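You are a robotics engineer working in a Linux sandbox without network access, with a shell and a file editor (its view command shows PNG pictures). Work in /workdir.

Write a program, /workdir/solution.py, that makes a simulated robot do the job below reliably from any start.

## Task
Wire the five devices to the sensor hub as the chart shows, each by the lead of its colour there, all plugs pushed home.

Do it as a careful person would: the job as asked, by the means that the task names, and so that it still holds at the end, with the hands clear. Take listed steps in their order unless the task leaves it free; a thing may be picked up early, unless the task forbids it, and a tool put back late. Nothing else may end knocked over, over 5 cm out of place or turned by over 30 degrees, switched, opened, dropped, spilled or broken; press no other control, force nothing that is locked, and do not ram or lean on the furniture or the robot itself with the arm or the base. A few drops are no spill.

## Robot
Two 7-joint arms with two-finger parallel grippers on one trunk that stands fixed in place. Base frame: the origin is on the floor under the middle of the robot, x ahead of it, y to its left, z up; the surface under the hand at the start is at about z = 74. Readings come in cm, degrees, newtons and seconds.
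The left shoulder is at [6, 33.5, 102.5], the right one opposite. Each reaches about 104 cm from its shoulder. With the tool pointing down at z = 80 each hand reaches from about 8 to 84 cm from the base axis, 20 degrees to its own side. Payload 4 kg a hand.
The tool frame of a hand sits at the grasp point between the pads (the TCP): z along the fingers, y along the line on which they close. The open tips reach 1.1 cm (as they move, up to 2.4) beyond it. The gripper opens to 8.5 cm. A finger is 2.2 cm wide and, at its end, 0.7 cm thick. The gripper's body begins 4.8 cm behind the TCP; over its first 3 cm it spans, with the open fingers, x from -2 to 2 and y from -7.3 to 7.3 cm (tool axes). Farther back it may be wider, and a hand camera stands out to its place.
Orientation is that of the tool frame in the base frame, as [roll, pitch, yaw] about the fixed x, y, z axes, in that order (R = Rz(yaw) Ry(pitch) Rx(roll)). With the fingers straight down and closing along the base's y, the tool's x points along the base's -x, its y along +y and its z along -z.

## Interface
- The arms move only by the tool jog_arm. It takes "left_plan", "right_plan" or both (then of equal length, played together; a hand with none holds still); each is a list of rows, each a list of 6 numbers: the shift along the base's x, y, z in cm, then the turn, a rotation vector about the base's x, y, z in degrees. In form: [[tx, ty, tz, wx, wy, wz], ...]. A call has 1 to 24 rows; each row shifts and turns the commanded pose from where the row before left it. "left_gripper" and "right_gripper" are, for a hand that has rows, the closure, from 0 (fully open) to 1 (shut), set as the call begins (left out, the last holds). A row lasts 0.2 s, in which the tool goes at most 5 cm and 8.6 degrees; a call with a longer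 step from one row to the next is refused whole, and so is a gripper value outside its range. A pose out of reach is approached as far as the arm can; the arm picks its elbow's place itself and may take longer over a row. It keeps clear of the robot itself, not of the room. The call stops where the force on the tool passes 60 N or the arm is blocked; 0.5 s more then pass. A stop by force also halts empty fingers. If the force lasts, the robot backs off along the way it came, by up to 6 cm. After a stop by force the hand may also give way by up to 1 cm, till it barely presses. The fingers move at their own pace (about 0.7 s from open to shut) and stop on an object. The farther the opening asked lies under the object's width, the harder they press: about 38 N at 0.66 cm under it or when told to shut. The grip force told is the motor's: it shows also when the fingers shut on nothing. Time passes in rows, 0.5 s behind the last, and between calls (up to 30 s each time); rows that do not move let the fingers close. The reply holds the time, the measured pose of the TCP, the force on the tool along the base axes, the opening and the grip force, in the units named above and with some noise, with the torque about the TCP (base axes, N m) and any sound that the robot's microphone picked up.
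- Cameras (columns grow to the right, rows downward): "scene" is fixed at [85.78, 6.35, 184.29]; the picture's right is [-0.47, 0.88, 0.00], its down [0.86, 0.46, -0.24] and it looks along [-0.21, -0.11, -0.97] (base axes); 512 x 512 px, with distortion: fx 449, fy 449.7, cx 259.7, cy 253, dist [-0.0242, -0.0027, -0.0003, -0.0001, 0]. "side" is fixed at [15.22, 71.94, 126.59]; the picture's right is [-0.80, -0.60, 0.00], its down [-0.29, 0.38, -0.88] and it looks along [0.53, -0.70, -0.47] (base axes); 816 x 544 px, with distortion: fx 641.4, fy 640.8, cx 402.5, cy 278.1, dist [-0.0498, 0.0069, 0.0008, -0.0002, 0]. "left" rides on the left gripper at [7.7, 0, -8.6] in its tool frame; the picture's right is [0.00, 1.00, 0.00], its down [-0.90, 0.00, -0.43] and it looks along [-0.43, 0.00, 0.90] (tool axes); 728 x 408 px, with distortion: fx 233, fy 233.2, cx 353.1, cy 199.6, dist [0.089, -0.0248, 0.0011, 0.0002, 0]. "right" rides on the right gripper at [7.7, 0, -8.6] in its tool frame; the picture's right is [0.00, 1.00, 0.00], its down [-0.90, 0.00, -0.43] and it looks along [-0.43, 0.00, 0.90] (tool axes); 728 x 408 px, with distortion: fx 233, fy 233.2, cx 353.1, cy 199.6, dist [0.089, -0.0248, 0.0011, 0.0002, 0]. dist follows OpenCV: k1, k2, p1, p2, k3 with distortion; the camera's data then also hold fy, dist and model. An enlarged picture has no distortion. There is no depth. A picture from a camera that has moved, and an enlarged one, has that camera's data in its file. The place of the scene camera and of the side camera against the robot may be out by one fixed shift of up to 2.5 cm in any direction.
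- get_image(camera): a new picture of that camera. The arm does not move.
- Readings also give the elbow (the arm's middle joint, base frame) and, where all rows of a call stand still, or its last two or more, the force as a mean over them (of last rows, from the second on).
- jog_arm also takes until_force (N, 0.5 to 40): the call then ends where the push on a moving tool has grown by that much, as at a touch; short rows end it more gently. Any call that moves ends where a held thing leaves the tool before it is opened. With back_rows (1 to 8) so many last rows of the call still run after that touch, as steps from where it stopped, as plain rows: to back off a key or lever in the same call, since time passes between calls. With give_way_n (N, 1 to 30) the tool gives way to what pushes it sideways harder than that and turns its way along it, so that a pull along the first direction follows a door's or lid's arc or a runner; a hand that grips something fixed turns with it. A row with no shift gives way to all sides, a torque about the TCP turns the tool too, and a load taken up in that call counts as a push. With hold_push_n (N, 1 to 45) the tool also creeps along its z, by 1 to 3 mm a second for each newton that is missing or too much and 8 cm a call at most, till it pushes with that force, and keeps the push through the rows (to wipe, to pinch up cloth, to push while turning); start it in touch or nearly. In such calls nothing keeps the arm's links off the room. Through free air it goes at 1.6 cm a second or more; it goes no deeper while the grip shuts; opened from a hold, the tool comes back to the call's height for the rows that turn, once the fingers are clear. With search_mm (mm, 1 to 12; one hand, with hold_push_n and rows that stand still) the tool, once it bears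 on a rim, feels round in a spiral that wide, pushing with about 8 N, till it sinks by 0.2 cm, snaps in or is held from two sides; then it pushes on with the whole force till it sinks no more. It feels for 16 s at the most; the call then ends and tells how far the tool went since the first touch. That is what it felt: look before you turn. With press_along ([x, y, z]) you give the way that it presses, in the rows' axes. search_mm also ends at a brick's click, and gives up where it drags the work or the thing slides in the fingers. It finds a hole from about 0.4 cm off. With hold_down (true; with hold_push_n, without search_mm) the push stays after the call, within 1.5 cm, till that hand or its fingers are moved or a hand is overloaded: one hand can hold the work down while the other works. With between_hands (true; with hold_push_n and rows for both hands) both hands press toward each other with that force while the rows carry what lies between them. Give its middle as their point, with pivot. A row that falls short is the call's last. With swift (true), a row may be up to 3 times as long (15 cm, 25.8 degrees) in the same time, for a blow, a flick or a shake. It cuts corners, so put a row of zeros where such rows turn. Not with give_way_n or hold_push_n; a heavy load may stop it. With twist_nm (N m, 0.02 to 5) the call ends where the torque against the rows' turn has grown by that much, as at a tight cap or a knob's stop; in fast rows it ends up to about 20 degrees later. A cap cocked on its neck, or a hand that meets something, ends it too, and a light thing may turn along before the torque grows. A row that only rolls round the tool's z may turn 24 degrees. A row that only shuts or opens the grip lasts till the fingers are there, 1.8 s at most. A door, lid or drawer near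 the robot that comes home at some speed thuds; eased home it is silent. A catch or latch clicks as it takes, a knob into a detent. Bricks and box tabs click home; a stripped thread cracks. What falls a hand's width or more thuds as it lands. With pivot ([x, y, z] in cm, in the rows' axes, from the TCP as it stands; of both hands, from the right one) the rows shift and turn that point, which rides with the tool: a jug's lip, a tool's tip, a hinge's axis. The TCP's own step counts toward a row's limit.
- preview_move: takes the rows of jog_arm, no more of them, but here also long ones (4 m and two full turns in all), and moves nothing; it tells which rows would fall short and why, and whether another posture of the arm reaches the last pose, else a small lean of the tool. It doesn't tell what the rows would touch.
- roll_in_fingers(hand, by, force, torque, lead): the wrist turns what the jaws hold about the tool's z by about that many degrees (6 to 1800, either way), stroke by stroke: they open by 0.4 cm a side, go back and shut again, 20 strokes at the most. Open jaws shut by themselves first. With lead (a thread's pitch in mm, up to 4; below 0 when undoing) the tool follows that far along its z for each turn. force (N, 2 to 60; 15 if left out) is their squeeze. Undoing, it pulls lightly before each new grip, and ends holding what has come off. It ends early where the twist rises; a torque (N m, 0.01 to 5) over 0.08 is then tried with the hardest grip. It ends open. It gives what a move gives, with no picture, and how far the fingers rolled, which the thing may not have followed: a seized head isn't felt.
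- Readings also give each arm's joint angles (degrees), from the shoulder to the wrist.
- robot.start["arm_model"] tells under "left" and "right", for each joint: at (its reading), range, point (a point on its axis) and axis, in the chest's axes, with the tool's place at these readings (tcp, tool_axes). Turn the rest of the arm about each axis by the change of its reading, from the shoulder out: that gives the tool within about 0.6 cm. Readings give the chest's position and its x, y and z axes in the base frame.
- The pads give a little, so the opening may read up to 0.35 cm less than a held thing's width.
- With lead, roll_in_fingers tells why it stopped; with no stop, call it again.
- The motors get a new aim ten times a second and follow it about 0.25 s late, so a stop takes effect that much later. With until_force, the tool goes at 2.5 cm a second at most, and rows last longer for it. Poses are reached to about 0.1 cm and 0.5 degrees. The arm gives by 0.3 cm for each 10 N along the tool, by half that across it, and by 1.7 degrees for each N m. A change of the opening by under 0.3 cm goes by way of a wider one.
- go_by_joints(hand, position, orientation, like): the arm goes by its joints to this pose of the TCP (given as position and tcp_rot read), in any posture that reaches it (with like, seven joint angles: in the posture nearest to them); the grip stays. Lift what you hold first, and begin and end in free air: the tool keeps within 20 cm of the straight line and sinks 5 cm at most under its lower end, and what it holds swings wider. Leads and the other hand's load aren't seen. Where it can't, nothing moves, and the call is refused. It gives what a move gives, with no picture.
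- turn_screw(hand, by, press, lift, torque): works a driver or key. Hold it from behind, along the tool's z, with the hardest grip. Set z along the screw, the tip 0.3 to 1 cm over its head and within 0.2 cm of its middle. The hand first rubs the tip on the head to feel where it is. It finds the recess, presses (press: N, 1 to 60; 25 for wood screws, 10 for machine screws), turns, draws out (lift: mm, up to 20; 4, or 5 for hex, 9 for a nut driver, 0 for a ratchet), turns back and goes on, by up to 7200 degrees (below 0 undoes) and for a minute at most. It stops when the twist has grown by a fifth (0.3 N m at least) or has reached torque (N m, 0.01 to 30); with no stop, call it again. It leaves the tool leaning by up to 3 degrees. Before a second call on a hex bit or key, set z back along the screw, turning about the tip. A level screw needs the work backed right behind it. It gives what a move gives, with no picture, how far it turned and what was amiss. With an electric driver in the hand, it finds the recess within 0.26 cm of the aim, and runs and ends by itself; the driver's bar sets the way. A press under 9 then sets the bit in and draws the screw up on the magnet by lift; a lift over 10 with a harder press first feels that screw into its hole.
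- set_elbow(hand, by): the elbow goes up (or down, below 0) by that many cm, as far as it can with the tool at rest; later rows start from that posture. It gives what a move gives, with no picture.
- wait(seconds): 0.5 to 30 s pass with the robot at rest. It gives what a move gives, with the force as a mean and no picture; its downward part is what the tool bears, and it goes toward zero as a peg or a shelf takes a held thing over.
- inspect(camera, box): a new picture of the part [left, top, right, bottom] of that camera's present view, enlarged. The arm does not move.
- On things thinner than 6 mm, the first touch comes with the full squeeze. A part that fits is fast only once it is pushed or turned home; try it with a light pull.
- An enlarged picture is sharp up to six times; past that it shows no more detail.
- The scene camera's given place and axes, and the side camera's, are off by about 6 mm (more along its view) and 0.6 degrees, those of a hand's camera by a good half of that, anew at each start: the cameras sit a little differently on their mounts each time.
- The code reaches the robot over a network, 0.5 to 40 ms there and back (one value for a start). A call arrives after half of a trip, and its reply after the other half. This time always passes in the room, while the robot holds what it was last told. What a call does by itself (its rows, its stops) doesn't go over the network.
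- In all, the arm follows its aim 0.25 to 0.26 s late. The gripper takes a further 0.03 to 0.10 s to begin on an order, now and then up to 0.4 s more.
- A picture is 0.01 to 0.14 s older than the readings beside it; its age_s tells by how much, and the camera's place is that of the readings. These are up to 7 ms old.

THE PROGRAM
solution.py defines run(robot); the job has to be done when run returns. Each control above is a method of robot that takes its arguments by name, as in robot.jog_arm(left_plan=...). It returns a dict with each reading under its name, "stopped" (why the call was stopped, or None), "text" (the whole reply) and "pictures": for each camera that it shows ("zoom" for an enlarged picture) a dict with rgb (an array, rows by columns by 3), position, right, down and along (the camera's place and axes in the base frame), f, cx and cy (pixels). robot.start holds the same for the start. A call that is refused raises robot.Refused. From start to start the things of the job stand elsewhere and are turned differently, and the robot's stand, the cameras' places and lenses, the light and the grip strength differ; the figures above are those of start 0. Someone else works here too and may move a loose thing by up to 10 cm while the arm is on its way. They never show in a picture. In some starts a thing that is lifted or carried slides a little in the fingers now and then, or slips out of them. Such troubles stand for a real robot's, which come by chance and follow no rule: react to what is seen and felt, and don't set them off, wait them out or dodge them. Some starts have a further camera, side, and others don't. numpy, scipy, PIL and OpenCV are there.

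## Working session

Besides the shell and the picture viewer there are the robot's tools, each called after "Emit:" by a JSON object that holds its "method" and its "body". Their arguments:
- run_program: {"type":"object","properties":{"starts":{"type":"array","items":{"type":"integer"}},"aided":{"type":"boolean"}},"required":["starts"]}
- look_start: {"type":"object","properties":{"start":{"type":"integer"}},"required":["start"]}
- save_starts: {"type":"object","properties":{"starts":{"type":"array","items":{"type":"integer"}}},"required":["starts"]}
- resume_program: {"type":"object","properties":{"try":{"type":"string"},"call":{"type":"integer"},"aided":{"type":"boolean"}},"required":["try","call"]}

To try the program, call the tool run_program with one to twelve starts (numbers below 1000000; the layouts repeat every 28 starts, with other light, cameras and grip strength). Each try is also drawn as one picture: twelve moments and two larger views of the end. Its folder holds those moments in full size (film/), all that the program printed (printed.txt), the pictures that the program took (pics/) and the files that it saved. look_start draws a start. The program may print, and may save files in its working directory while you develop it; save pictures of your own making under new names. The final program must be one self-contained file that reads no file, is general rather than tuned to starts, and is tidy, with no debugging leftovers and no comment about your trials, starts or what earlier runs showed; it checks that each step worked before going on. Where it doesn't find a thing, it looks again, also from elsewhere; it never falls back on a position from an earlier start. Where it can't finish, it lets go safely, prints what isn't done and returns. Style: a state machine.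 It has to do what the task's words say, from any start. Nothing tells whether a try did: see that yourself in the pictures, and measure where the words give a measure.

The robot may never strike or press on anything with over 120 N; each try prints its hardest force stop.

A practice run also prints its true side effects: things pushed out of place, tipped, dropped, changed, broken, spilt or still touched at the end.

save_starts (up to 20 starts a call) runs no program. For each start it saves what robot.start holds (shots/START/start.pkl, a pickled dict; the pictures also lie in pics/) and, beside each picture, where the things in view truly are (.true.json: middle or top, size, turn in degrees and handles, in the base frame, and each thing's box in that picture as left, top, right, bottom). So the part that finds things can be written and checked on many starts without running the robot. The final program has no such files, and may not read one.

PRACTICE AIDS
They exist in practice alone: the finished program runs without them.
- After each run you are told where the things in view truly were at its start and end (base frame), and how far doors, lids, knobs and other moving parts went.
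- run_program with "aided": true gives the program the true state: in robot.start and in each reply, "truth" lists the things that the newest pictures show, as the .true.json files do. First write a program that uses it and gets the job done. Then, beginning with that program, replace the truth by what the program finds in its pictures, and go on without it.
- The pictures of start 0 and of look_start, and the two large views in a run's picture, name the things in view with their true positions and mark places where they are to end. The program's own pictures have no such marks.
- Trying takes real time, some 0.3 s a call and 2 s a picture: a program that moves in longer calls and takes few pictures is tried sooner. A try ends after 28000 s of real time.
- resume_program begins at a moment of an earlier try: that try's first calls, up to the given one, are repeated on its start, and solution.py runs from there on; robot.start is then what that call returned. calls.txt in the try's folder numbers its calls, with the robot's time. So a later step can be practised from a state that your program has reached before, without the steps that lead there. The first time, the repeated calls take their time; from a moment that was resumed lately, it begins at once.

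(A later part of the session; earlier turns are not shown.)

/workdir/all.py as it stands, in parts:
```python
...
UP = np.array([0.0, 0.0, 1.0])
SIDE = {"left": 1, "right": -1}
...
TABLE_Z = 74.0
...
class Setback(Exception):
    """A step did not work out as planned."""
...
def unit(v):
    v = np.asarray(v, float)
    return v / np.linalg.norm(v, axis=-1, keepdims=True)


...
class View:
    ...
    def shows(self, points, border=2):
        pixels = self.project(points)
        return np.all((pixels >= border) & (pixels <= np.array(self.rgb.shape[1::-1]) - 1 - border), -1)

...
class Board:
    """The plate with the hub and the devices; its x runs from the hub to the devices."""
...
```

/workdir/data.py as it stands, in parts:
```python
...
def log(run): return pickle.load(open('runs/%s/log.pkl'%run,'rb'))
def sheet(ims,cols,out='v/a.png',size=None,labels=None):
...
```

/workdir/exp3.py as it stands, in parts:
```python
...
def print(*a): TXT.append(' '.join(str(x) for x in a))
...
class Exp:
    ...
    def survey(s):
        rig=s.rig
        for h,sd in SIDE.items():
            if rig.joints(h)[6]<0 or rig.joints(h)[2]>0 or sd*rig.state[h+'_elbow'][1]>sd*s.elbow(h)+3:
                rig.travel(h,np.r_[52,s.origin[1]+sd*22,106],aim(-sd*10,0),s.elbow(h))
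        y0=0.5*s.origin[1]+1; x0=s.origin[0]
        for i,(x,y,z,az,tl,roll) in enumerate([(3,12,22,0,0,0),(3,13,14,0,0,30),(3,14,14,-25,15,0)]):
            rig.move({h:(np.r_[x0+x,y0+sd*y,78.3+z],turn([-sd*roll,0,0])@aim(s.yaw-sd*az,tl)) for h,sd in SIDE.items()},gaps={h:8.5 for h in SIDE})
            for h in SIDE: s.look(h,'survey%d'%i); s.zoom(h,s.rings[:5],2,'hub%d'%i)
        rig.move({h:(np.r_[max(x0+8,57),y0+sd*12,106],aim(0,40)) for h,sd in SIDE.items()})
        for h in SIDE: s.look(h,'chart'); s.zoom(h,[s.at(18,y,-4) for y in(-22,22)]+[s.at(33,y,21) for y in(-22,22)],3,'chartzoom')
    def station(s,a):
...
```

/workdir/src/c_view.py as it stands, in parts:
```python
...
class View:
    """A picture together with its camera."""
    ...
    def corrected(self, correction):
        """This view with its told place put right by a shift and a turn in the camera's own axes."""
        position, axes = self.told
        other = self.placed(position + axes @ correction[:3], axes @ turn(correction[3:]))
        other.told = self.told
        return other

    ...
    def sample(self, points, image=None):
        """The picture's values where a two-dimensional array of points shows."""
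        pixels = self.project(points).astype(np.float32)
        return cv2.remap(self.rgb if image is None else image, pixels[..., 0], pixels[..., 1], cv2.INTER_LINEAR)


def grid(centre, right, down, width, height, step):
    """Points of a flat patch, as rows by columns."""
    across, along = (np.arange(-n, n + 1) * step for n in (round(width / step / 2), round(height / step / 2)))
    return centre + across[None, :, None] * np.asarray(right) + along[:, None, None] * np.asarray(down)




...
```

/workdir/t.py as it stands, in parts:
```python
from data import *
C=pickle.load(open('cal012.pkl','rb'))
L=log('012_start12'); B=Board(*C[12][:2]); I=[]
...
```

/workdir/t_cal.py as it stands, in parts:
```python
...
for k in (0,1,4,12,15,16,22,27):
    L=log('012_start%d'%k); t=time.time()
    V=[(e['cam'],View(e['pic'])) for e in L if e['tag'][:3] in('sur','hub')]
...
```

View /workdir/v/a.png

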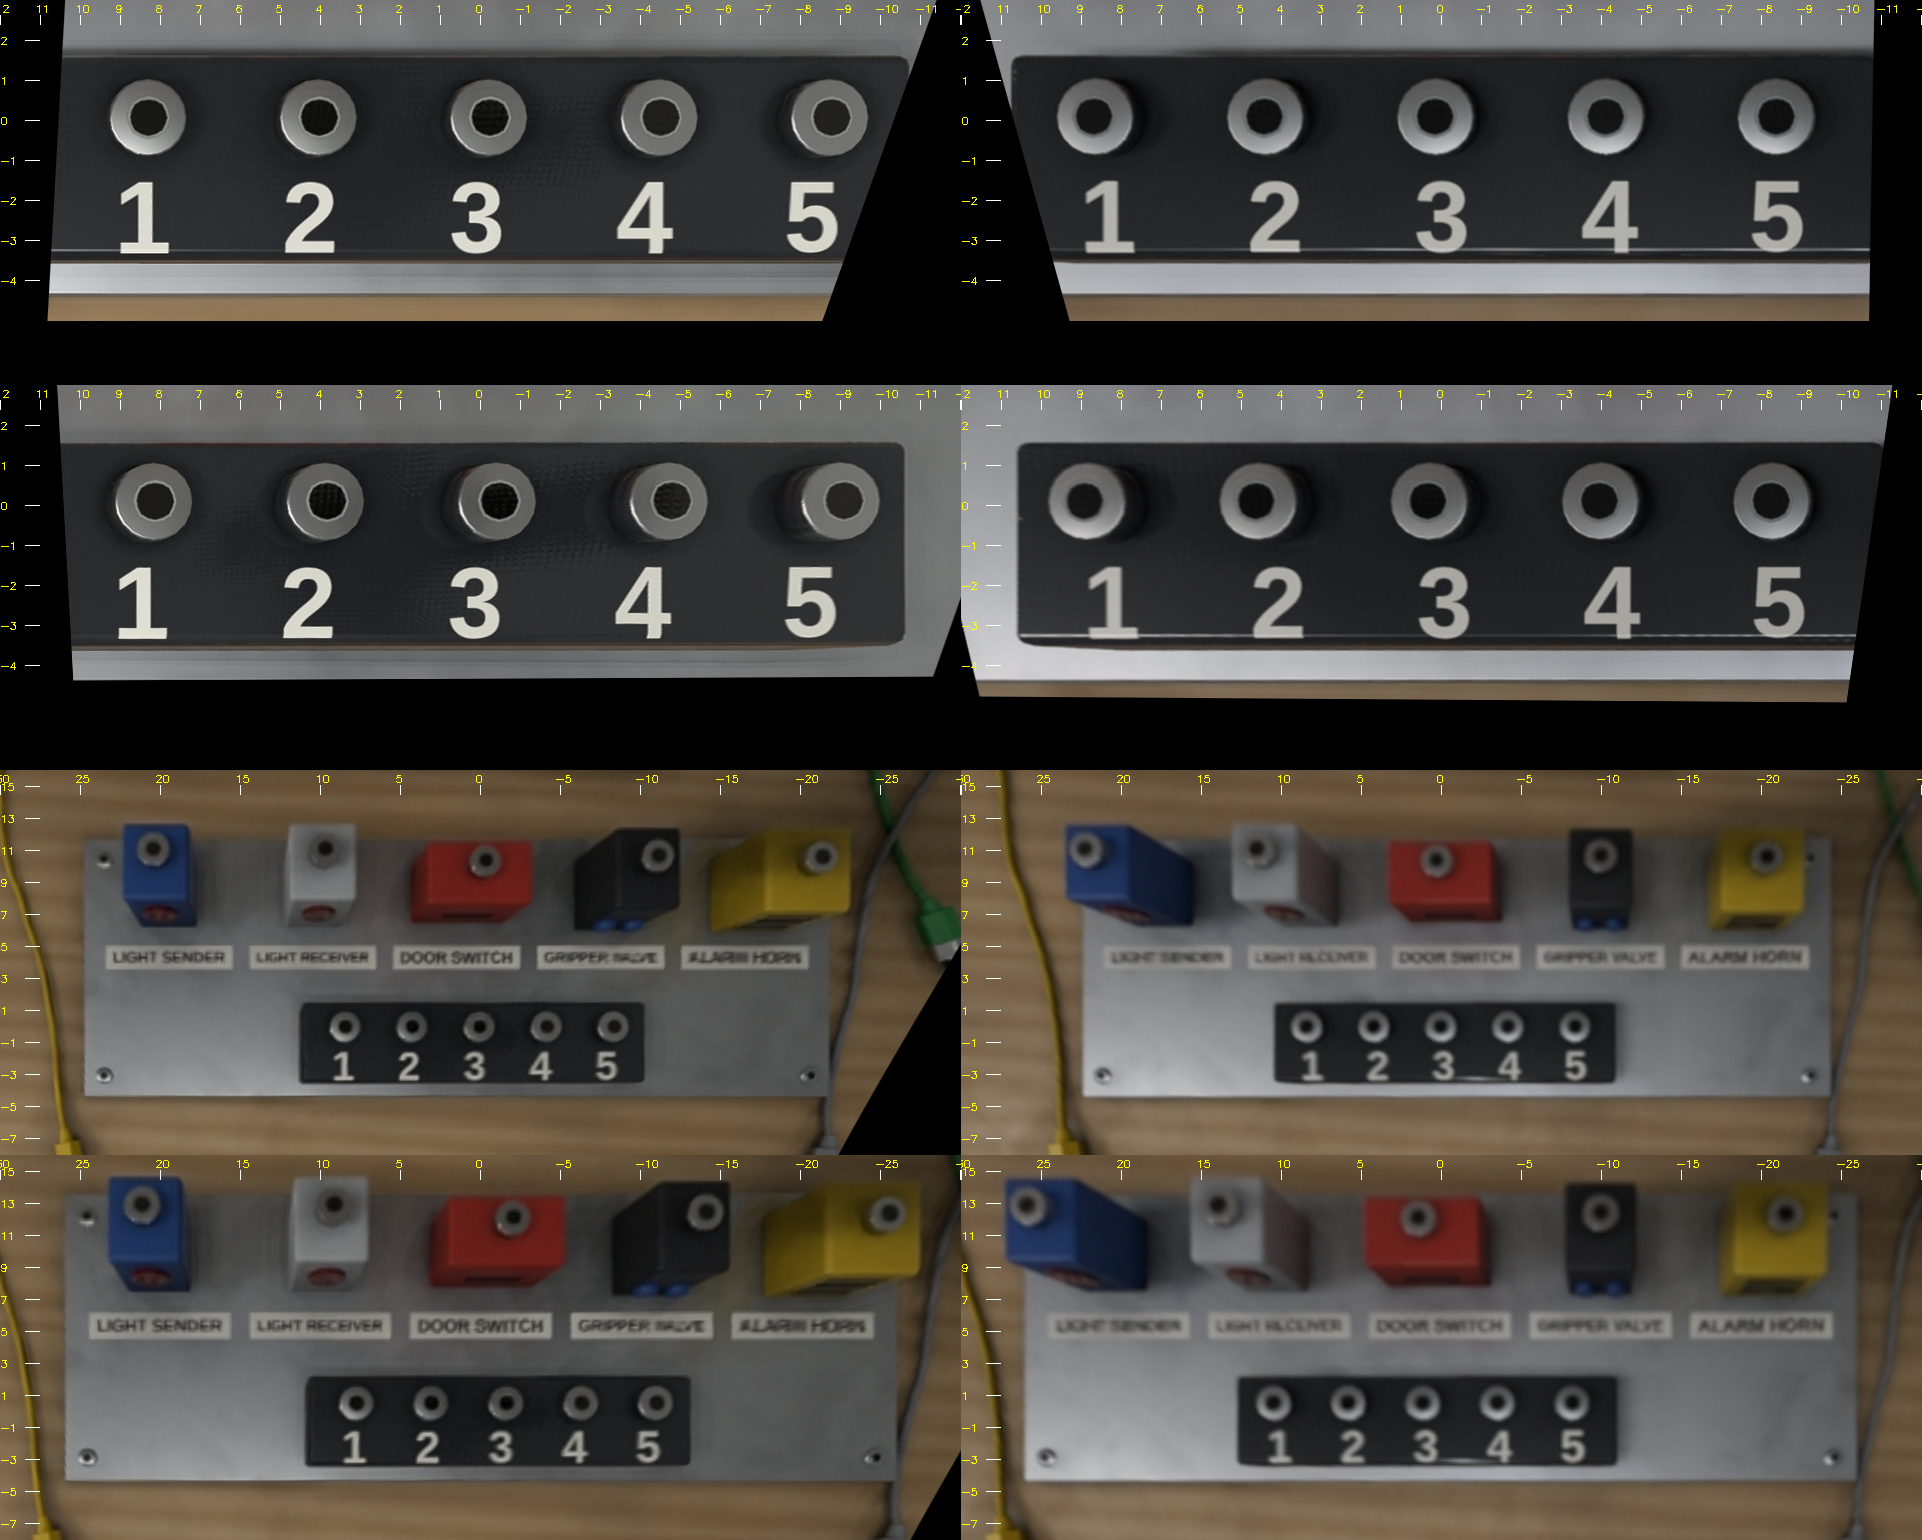

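```bash
cd /workdir && cat >> src/c_view.py <<'E'


def search(score, centre, reach, count, seeds=12, rounds=9):
    """Scatter guesses within reach of centre and let the best few climb; gives them and their scores, best first."""
    random, centre, reach = np.random.default_rng(0), np.asarray(centre, float), np.asarray(reach, float)
    guesses = centre + reach * random.uniform(-1, 1, (count, len(reach)))
    scores = np.concatenate([score(part) for part in np.array_split(guesses, 1 + count // 2000)])
    best = guesses[np.argsort(-scores)[:seeds]]
    spread = reach * count ** (-1 / np.count_nonzero(reach))
    for _ in range(rounds):
        steps = random.normal(size=(seeds, 60, len(reach))) * random.uniform(0, 1.5, (seeds, 60, 1))
        steps[:, 0] = 0
        guesses = np.clip(best[:, None] + spread * steps, centre - reach, centre + reach)
        scores = score(guesses.reshape(-1, len(reach))).reshape(seeds, -1)
        best, spread = guesses[np.arange(seeds), scores.argmax(1)], 0.75 * spread
    order = np.argsort(-scores.max(1))
    return best[order], scores.max(1)[order]


def tone(rgb):
    """Colour as redness, blueness and brightness, such that a change of light only shifts it."""
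    red, green, blue = np.moveaxis(np.log(np.float32(rgb) + 12), -1, 0)
    return np.stack([red - green, blue - green, green], -1)
E
cat > src/e_chart.py <<'E'


# ---------------------------------------------------------------- the chart

class Chart:
    """The leaning sheet: each row has a device's colour, a bar in the lead's colour and a port's number."""

    LEAN, SIZE, ROWS = 30.0, (42.0, 30.0), -8.45 + 5.05 * np.arange(5)

    def __init__(self, view):
        self.view = view
        across, down = np.moveaxis(grid([0, 1.7], [1, 0], [0, 1], 41, 25.2, 0.7), -1, 0).reshape(2, -1)
        in_row = down - self.ROWS[np.abs(down[:, None] - self.ROWS).argmin(1)]
        box = (np.abs(across - 15.25) < 4.2) & (np.abs(in_row) < 1.8)
        bar = (np.abs(across - 4.9) < 6.1) & (np.abs(in_row - 0.75) < 0.5)
        swatch = (np.abs(across + 17.8) < 1.5) & (np.abs(in_row) < 1.65)
        words = (np.abs(in_row + 1.0 * (across > -1.5)) < 0.9) & (np.abs(across) < 18.8) & ~swatch
        ink = np.float32(box | bar | swatch)[~words] - np.mean((box | bar | swatch)[~words])
        light = cv2.GaussianBlur(view.rgb.min(2).astype(np.float32), (0, 0), view.fx / 200)

        def score(places):
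            seen = view.sample(self.points(places, across[~words], down[~words]), light)
            return -(seen @ ink) / ((seen.std(1) + 5) * ink.std() * ink.size)

        places, scores = search(score, [82, 0, TABLE_Z + 13.55, 0], [18, 24, 0.3, 24], 5000, seeds=6, rounds=14)
        if DEBUG: print('chart',places[0],scores)
        if scores[0] < 0.6:
            raise Setback("the chart was not found")
        self.place = places[0]

    def points(self, places, across, down):
        """Points of the sheet for each (x, y, z, yaw) of its middle."""
        yaw, lean = np.radians(places[:, 3]), np.radians(self.LEAN)
        ahead = np.stack([np.cos(yaw), np.sin(yaw), 0 * yaw], -1)[:, None]
        return (places[:, None, :3] + across[:, None] * np.cross(ahead, UP)
                - down[:, None] * (np.sin(lean) * ahead + np.cos(lean) * UP))

    def patch(self, across, down, width, height, step=0.1):
        flat = grid([across, down], [1, 0], [0, 1], width, height, step)
        return self.view.sample(self.points(self.place[None], *flat.reshape(-1, 2).T).reshape(*flat.shape[:2], 3))

    def colours(self, across, down, width, height):
        return np.array([np.median(self.patch(across, row + down, width, height), (0, 1)) for row in self.ROWS])

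    def lead_colours(self):
        """Each row's lead colour, and the colour of the paper."""
        return self.colours(4.9, 0.75, 10, 0.3), np.median(self.colours(-8, 1.8, 10, 0.6), 0)

    def mismatch(self, board, view, hub_view):
        """How badly each row fits each device, by its colour, and each port, by the shape of its number."""
        right, down = -board.axes[:, 1], -board.axes[:, 0]
        tops = [np.median(view.sample(grid(ring + 1.5 * down - 0.4 * UP, right, down, 2, 0.4, 0.1)), (0, 1))
                for ring in board.rings[5:]]
        tops, swatches = (t - t.mean(0) for t in (tone(tops), tone(self.colours(-17.8, 0, 1.6, 1.6))))
        printed = [digit(hub_view.sample(grid(ring + 2.43 * down - 0.4 * UP, right, down, 2.6, 2.4, 0.05)))
                   for ring in board.rings[:5]]
        asked = [digit(self.patch(18.15, row, 2.2, 2.2, 0.04)) for row in self.ROWS]
        return np.array([np.linalg.norm(swatches[:, None] - tops, axis=2), 1 - np.array(asked) @ np.transpose(printed)])


def digit(rgb):
    """The shape of the light figure in the middle of a patch, as a unit vector."""
    light = rgb.mean(2).astype(np.uint8)
    mask = cv2.threshold(light, 0, 1, cv2.THRESH_BINARY + cv2.THRESH_OTSU)[1]
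    _, labels, boxes, middles = cv2.connectedComponentsWithStats(cv2.morphologyEx(mask, cv2.MORPH_OPEN, np.ones((3, 3))))
    if len(boxes) < 2:
        raise Setback("a port's number was not readable")
    figure = 1 + np.argmax(boxes[1:, 4] / (5 + np.linalg.norm(middles[1:] - np.array(mask.shape[::-1]) / 2, axis=1)))
    left, top, width, height, _ = boxes[figure]
    shape = cv2.getRectSubPix(np.float32(light), (int(0.8 * height), int(height)), (left + width / 2, top + height / 2))
    shape = cv2.resize(shape, (12, 15), interpolation=cv2.INTER_AREA).ravel()
    return unit(shape - shape.mean())


def assign(mismatch, limit):
    """The best column for each row, if that is also each row's own best and good enough."""
    rows, columns = linear_sum_assignment(mismatch)
    if (columns != mismatch.argmin(1)).any() or mismatch[rows, columns].max() > limit:
        raise Setback("the chart was not readable")
    return columns
E
cat > t_chart.py <<'E'
from data import *
import time
C=pickle.load(open('cal012.pkl','rb')); I=[]; COL={}
for k in C:
    L=log('012_start%d'%k); B=Board(*C[k][:2])
    for h in SIDE:
        g=lambda tag:[View(e['pic']).corrected(C[k][2][h]) for e in L if e['tag']==tag and e['cam']==h][0]
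        t=time.time(); ch=Chart(g('chartzoom')); m=ch.mismatch(B,g('survey0'),g('hub0')); s=np.sort(m,2)
        print(k,h,m.argmin(2).tolist(),s[:,:,0].max(1),(s[:,:,1]-s[:,:,0]).min(1),'%.1f'%(time.time()-t)); I.append(ch.patch(0,0,44,32)); COL[k,h]=ch.lead_colours()
sheet(I,4,size=(441,321)); pickle.dump(COL,open('col012.pkl','wb'))
E
OMP_NUM_THREADS=1 python3 t_chart.py
```

```text
chart [75.37  4.83 87.71 -0.19] [0.74 0.74 0.74 0.74 0.74 0.7 ]
0 left [[0, 1, 2, 3, 4], [2, 0, 4, 1, 3]] [0.06 0.05] [0.76 0.34] 4.3
chart [75.36  4.61 87.67 -0.12] [0.75 0.75 0.75 0.75 0.72 0.42]
0 right [[0, 1, 2, 3, 4], [2, 0, 4, 1, 3]] [0.07 0.06] [0.75 0.33] 4.0
chart [ 77.88 -11.1   87.75   3.89] [0.76 0.76 0.76 0.75 0.74 0.74]
1 left [[0, 1, 2, 3, 4], [2, 0, 4, 1, 3]] [0.1  0.05] [0.75 0.36] 4.0
chart [ 77.79 -11.18  87.73   3.84] [0.78 0.78 0.77 0.77 0.75 0.75]
1 right [[0, 1, 2, 3, 4], [2, 0, 4, 1, 3]] [0.13 0.08] [0.72 0.3 ] 4.2
chart [86.39  8.83 87.79  8.81] [0.77 0.77 0.75 0.75 0.74 0.49]
4 left [[0, 1, 2, 3, 4], [2, 0, 4, 1, 3]] [0.1  0.09] [0.73 0.29] 3.6
chart [86.31  8.61 87.79  8.88] [0.78 0.78 0.78 0.78 0.77 0.74]
4 right [[0, 1, 2, 3, 4], [2, 0, 4, 1, 3]] [0.16 0.08] [0.66 0.31] 3.4
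chart [74.73  2.72 87.83 -1.68] [0.77 0.77 0.77 0.74 0.73 0.71]
12 left [[0, 1, 2, 3, 4], [2, 0, 4, 1, 3]] [0.08 0.06] [0.75 0.33] 3.8
chart [74.64  2.59 87.74 -1.72] [0.76 0.76 0.76 0.76 0.74 0.72]
12 right [[0, 1, 2, 3, 4], [2, 0, 4, 1, 3]] [0.1 0.1] [0.7 0.3] 3.5
chart [86.6  17.07 87.61 -9.41] [0.79 0.79 0.79 0.78 0.78 0.78]
15 left [[0, 1, 2, 3, 4], [2, 0, 4, 1, 3]] [0.08 0.05] [0.73 0.37] 3.4
chart [86.64 17.22 87.61 -9.44] [0.79 0.79 0.79 0.78 0.77 0.76]
15 right [[0, 1, 2, 3, 4], [2, 0, 4, 1, 3]] [0.1  0.11] [0.7  0.31] 3.6
chart [78.64 11.91 87.56 13.39] [0.76 0.76 0.76 0.75 0.75 0.75]
16 left [[0, 1, 2, 3, 4], [2, 0, 4, 1, 3]] [0.11 0.13] [0.7  0.29] 3.7
chart [78.54 11.36 87.65 13.53] [0.75 0.75 0.75 0.75 0.74 0.74]
16 right [[0, 1, 2, 3, 4], [2, 0, 4, 1, 3]] [0.14 0.08] [0.66 0.33] 3.9
chart [84.54 -3.58 87.59 10.26] [0.79 0.79 0.78 0.78 0.77 0.77]
22 left [[0, 1, 2, 3, 4], [2, 0, 4, 1, 3]] [0.07 0.07] [0.74 0.31] 3.6
chart [84.33 -3.75 87.59 10.13] [0.79 0.79 0.79 0.79 0.79 0.79]
22 right [[0, 1, 2, 3, 4], [2, 0, 4, 1, 3]] [0.08 0.06] [0.72 0.32] 3.8
chart [73.28  9.13 87.64  7.24] [0.79 0.79 0.79 0.79 0.79 0.78]
27 left [[0, 1, 2, 3, 4], [2, 0, 4, 1, 3]] [0.1  0.09] [0.72 0.34] 3.8
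chart [73.32  8.85 87.55  7.26] [0.78 0.78 0.78 0.78 0.77 0.77]
27 right [[0, 1, 2, 3, 4], [2, 0, 4, 1, 3]] [0.13 0.17] [0.69 0.27] 3.8
```

View /workdir/v/a.png

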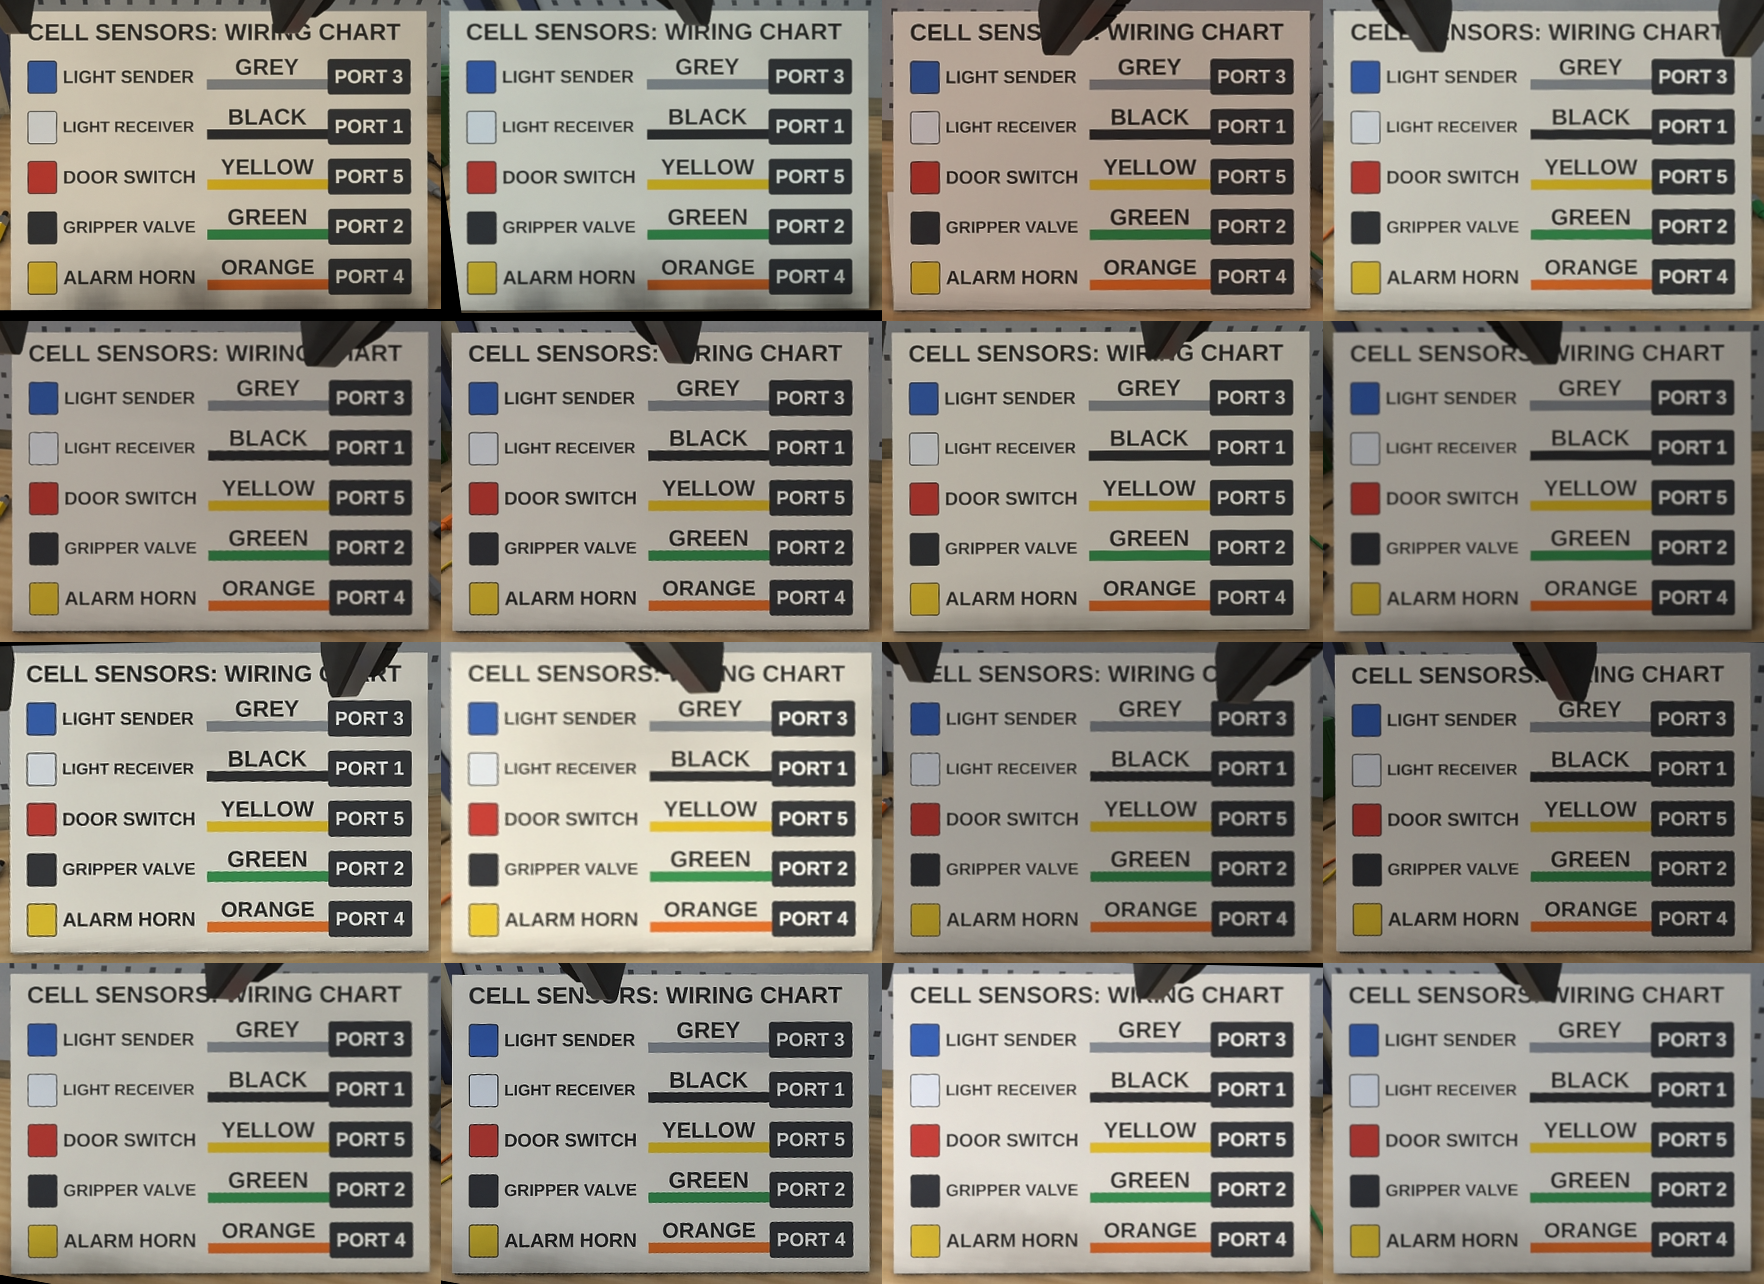

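```bash
cd /workdir && cat > mkset.py <<'E'
"""samples.pkl: plug pictures with truth"""
from data import *
C=pickle.load(open('cal012.pkl','rb')); COL=pickle.load(open('col012.pkl','rb')); ROW=dict(grey=0,black=1,yellow=2,green=3,orange=4); S=[]
for k in C:
    L=log('012_start%d'%k); last=None
    for e in L:
        if e['tag'] not in('scan','hover','lying','lying2','offer','cage','hang','held','over','seated'): continue
        h=e['cam']; v=View(e['pic']).corrected(C[k][2][h]); col=e['col']; T=e['truth']
        P=[t for t in T if t['name']==col+' plug']; Ld=[t for t in T if t['name']==col+' lead']
        if not P or not Ld: print('none',k,e['n'],e['tag']); continue
        st=e['last']; p=np.array(st[h+'_position']); R=Rotation.from_euler('xyz',st[h+'_tcp_rot'],degrees=True).as_matrix()
        if e['tag']=='hang': t=min(P,key=lambda t:t['centre'][2])
        elif e['tag']=='scan': t=min(P,key=lambda t:t['centre'][0])
        else: t=min(P,key=lambda t:np.linalg.norm(t['centre']-p-2*R[:,2]))
        c=np.array(t['centre']); cs=np.array(Ld[0]['corners']); r=cs[np.argmin(np.linalg.norm(cs-c,axis=1))]
        ok=abs(np.linalg.norm(c-r)-2.6)<.25
        S.append(dict(k=k,n=e['n'],tag=e['tag'],col=col,h=h,pic=e['pic'],corr=C[k][2][h],c=c,nose=unit(c-r),ok=ok,t=t,p=p,R=R,op=st[h+'_opening'],colour=COL[k,h][0][ROW[col]],all=COL[k,h],board=C[k][:2],truth=T,st=st))
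pickle.dump(S,open('samples.pkl','wb')); print(len(S),sum(s['ok'] for s in S))
E
python3 mkset.py; cat > t.py <<'E'
from data import *
S=pickle.load(open('samples.pkl','rb')); I=[]; T=[]
for s in S:
    if s['k'] in(0,12) and s['ok'] and s['col'] in('green','orange','grey') and (s['tag']=='lying2' or s['tag']=='offer' and s['op']<2):
        v=View(s['pic']).corrected(s['corr']); n=s['nose']; side=unit(np.cross(n,v.position-s['c'])); tw=np.cross(side,n)
        for b in(0,.75):
            im=v.sample(grid(s['c']-n*.7+b*tw,side,-n,2.6,8.4,.0125)); 
            for y in np.arange(-3,5,1): im[int((y+3.5)/.0125),:14]=255; cv2.putText(im,str(y),(14,int((y+3.5)/.0125)+4),0,.35,(255,255,0),1)
            im[:10,::40]=255; 
            if b==0 or s['col']=='green': I.append(im); T.append('%s %.0f b%.1f'%(s['tag'][:3],np.degrees(np.arccos(n@unit(s['c']-v.position))),b))
sheet(I,8,labels=T)
E
python3 t.py
```

```text
352 298
```

View /workdir/v/a.png

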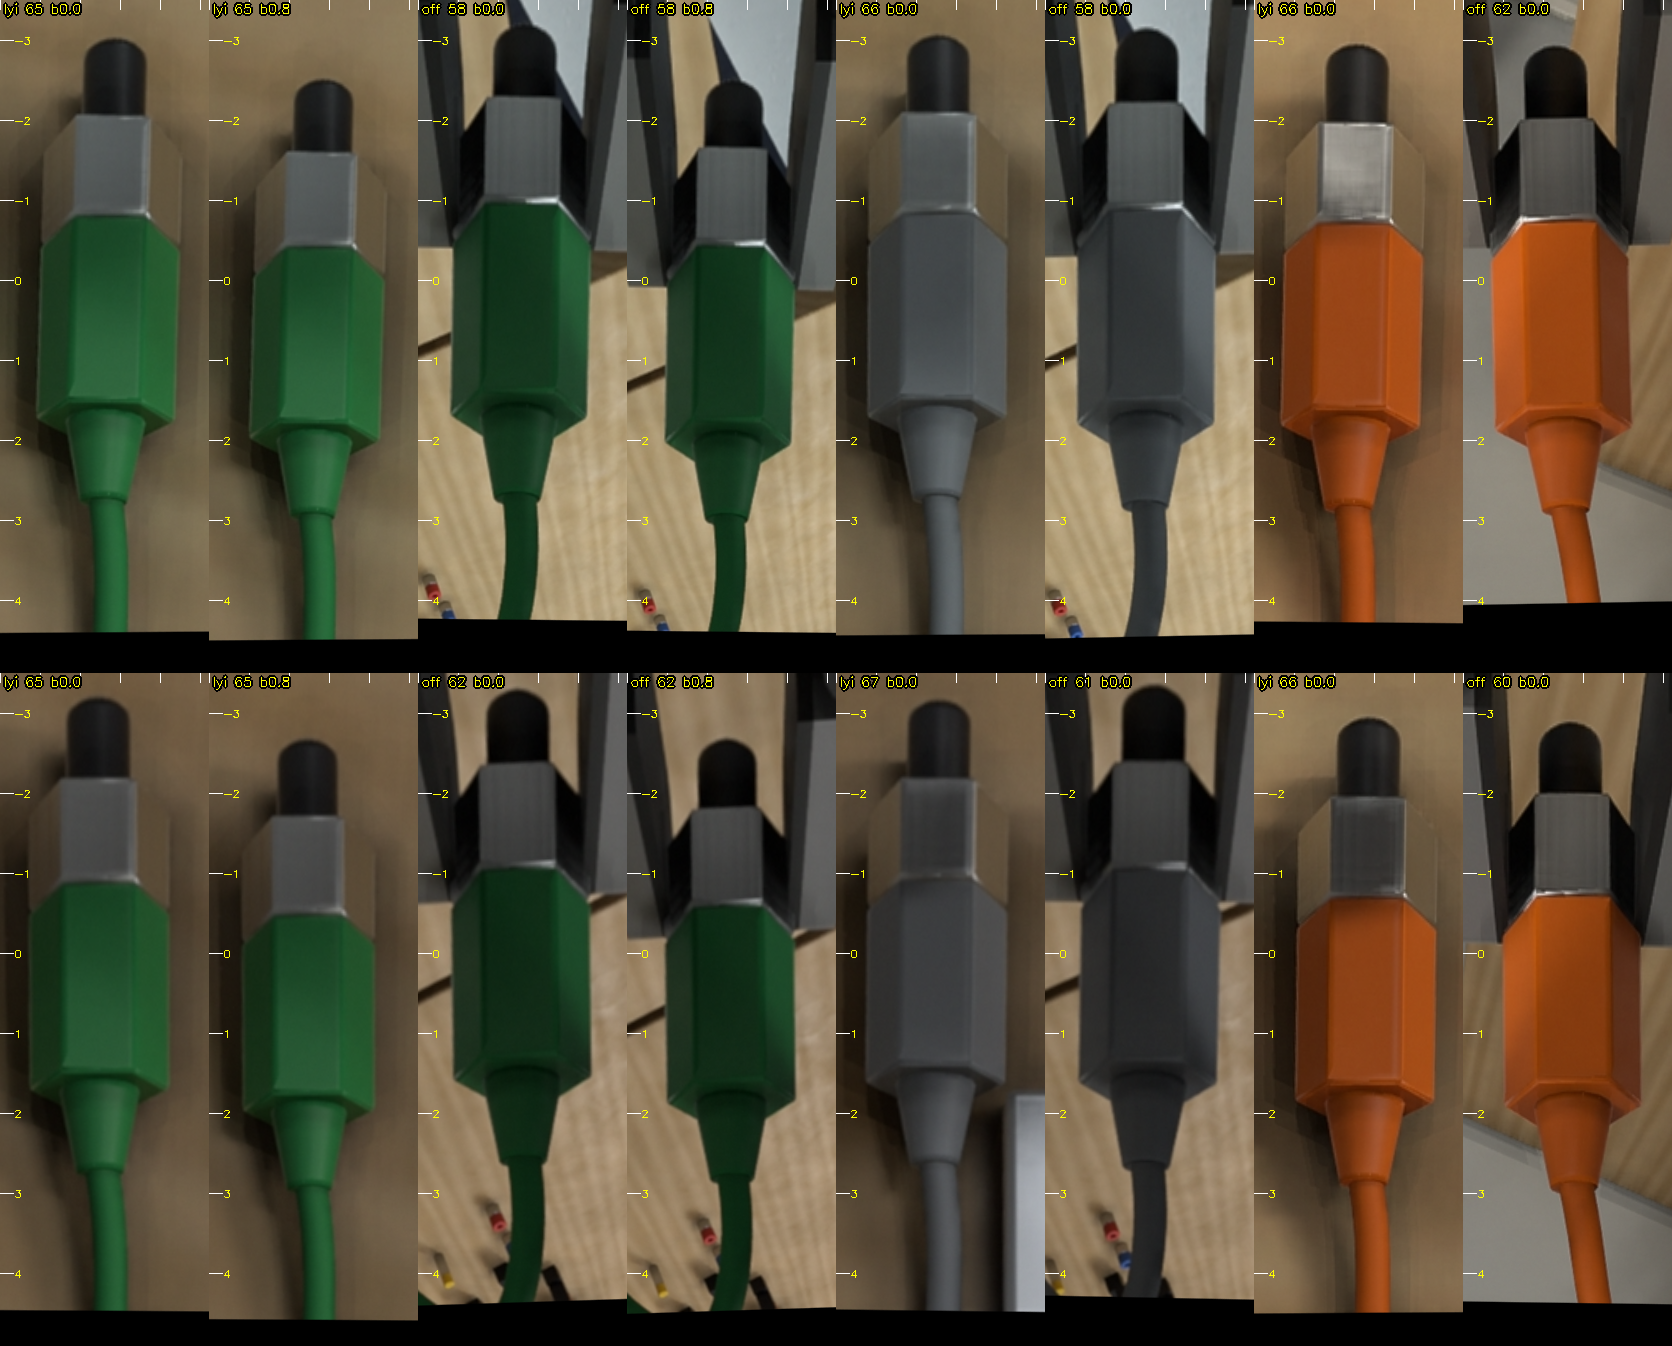

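```bash
cd /workdir && cat > t.py <<'E'
from data import *
import collections
S=pickle.load(open('samples.pkl','rb')); D=collections.defaultdict(list)
def ton(c,k): 
    r,g,b=np.moveaxis(np.log(np.float32(c)+k),-1,0); return np.stack([r-g,b-g,g],-1)
for s in S:
    if not s['ok'] or s['tag']=='offer' and s['op']>2: continue
    v=View(s['pic']).corrected(s['corr']); n=s['nose']; side=unit(np.cross(n,v.position-s['c'])); tw=np.cross(side,n)
    P=grid(s['c']-n*.6+.7*tw,side,-n,1.0,1.2,.1)
    if not v.shows(P).all(): continue
    g='table' if s['tag'] in('scan','hover','lying','lying2') else 'air'
    c=v.sample(P).reshape(-1,3).astype(float); ref=s['colour']; paper=s['all'][1]
    gain=(c.sum(1)/ref.sum())[:,None]
    w=c/paper; w/=w.sum(1,keepdims=True); r=ref/paper; r/=r.sum()
    D[s['col'],g].append(np.c_[w-r,np.log(gain),w,np.log(c.sum(1)/paper.sum())])
    D['pin',g].append(np.log((v.sample(grid(s['c']+n*2.4+.35*tw,side,-n,.3,.3,.1)).reshape(-1,3).sum(1,keepdims=True)+1)/paper.sum()))
    if g=='table':
        c=v.sample(grid(s['c']+2.5*side,side,-n,1,3,.3)).reshape(-1,3)+1.; w=c/paper; D['wood',g].append(np.c_[w/w.sum(1,keepdims=True),np.log(c.sum(1)/paper.sum())])
for k in sorted(D):
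    a=np.vstack(D[k]); print(k,len(D[k]),*np.percentile(a,[5,50,95],axis=0))
E
python3 t.py
```

```text
('black', 'air') 15 [-0.01 -0.01 -0.05 -1.14  0.31  0.32  0.31 -2.67] [ 0.02  0.   -0.02 -0.52  0.33  0.33  0.34 -2.03] [ 0.04  0.01  0.01 -0.07  0.36  0.34  0.36 -1.58]
('black', 'table') 12 [-0.   -0.01 -0.04 -0.61  0.31  0.32  0.32 -2.15] [ 0.01  0.   -0.01 -0.33  0.32  0.33  0.35 -1.84] [ 0.04  0.01  0.    0.05  0.35  0.34  0.36 -1.46]
('green', 'air') 45 [-0.05 -0.03 -0.06 -1.64  0.14  0.48  0.23 -2.54] [ 0.01  0.   -0.01 -0.68  0.2   0.51  0.28 -1.58] [ 0.04  0.11  0.01 -0.11  0.24  0.62  0.3  -1.01]
('green', 'table') 32 [-0.01 -0.06 -0.01 -0.52  0.19  0.45  0.28 -1.39] [ 0.01 -0.01  0.   -0.18  0.2   0.5   0.3  -1.08] [ 0.05  0.01  0.02  0.2   0.24  0.52  0.31 -0.69]
('grey', 'air') 21 [-0.   -0.   -0.03 -1.33  0.31  0.33  0.33 -1.78] [ 0.    0.   -0.01 -0.68  0.32  0.33  0.35 -1.14] [ 0.03  0.01  0.   -0.24  0.34  0.34  0.36 -0.68]
('grey', 'table') 12 [-0.   -0.   -0.01 -0.57  0.31  0.33  0.35 -1.02] [ 0.    0.   -0.   -0.39  0.31  0.33  0.36 -0.85] [ 0.01  0.    0.    0.08  0.32  0.33  0.36 -0.39]
('orange', 'air') 16 [-0.06 -0.02 -0.07 -1.04  0.54  0.27  0.04 -1.72] [ 0.02  0.   -0.02 -0.29  0.62  0.29  0.09 -1.02] [ 0.08  0.01  0.05  0.    0.68  0.3   0.17 -0.74]
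('orange', 'table') 12 [-0.08 -0.01 -0.04 -0.58  0.52  0.28  0.07 -1.23] [-0.05 -0.    0.05  0.05  0.55  0.29  0.16 -0.66] [ 0.04  0.01  0.08  0.29  0.64  0.29  0.19 -0.33]
('pin', 'air') 176 [-2.63] [-1.97] [-0.68]
('pin', 'table') 100 [-1.94] [-1.29] [-0.71]
('wood', 'table') 100 [ 0.38  0.33  0.26 -0.79] [ 0.39  0.34  0.27 -0.47] [ 0.4   0.34  0.28 -0.11]
('yellow', 'air') 79 [-0.03 -0.03 -0.06 -1.2   0.47  0.39  0.03 -1.6 ] [ 0.01 -0.01 -0.01 -0.41  0.51  0.42  0.08 -0.81] [ 0.05  0.01  0.06 -0.02  0.55  0.43  0.14 -0.43]
('yellow', 'table') 32 [-0.04 -0.03 -0.03 -0.54  0.45  0.39  0.05 -0.92] [-0.02 -0.02  0.03 -0.06  0.48  0.41  0.12 -0.44] [ 0.03  0.01  0.07  0.27  0.52  0.43  0.15 -0.15]
```

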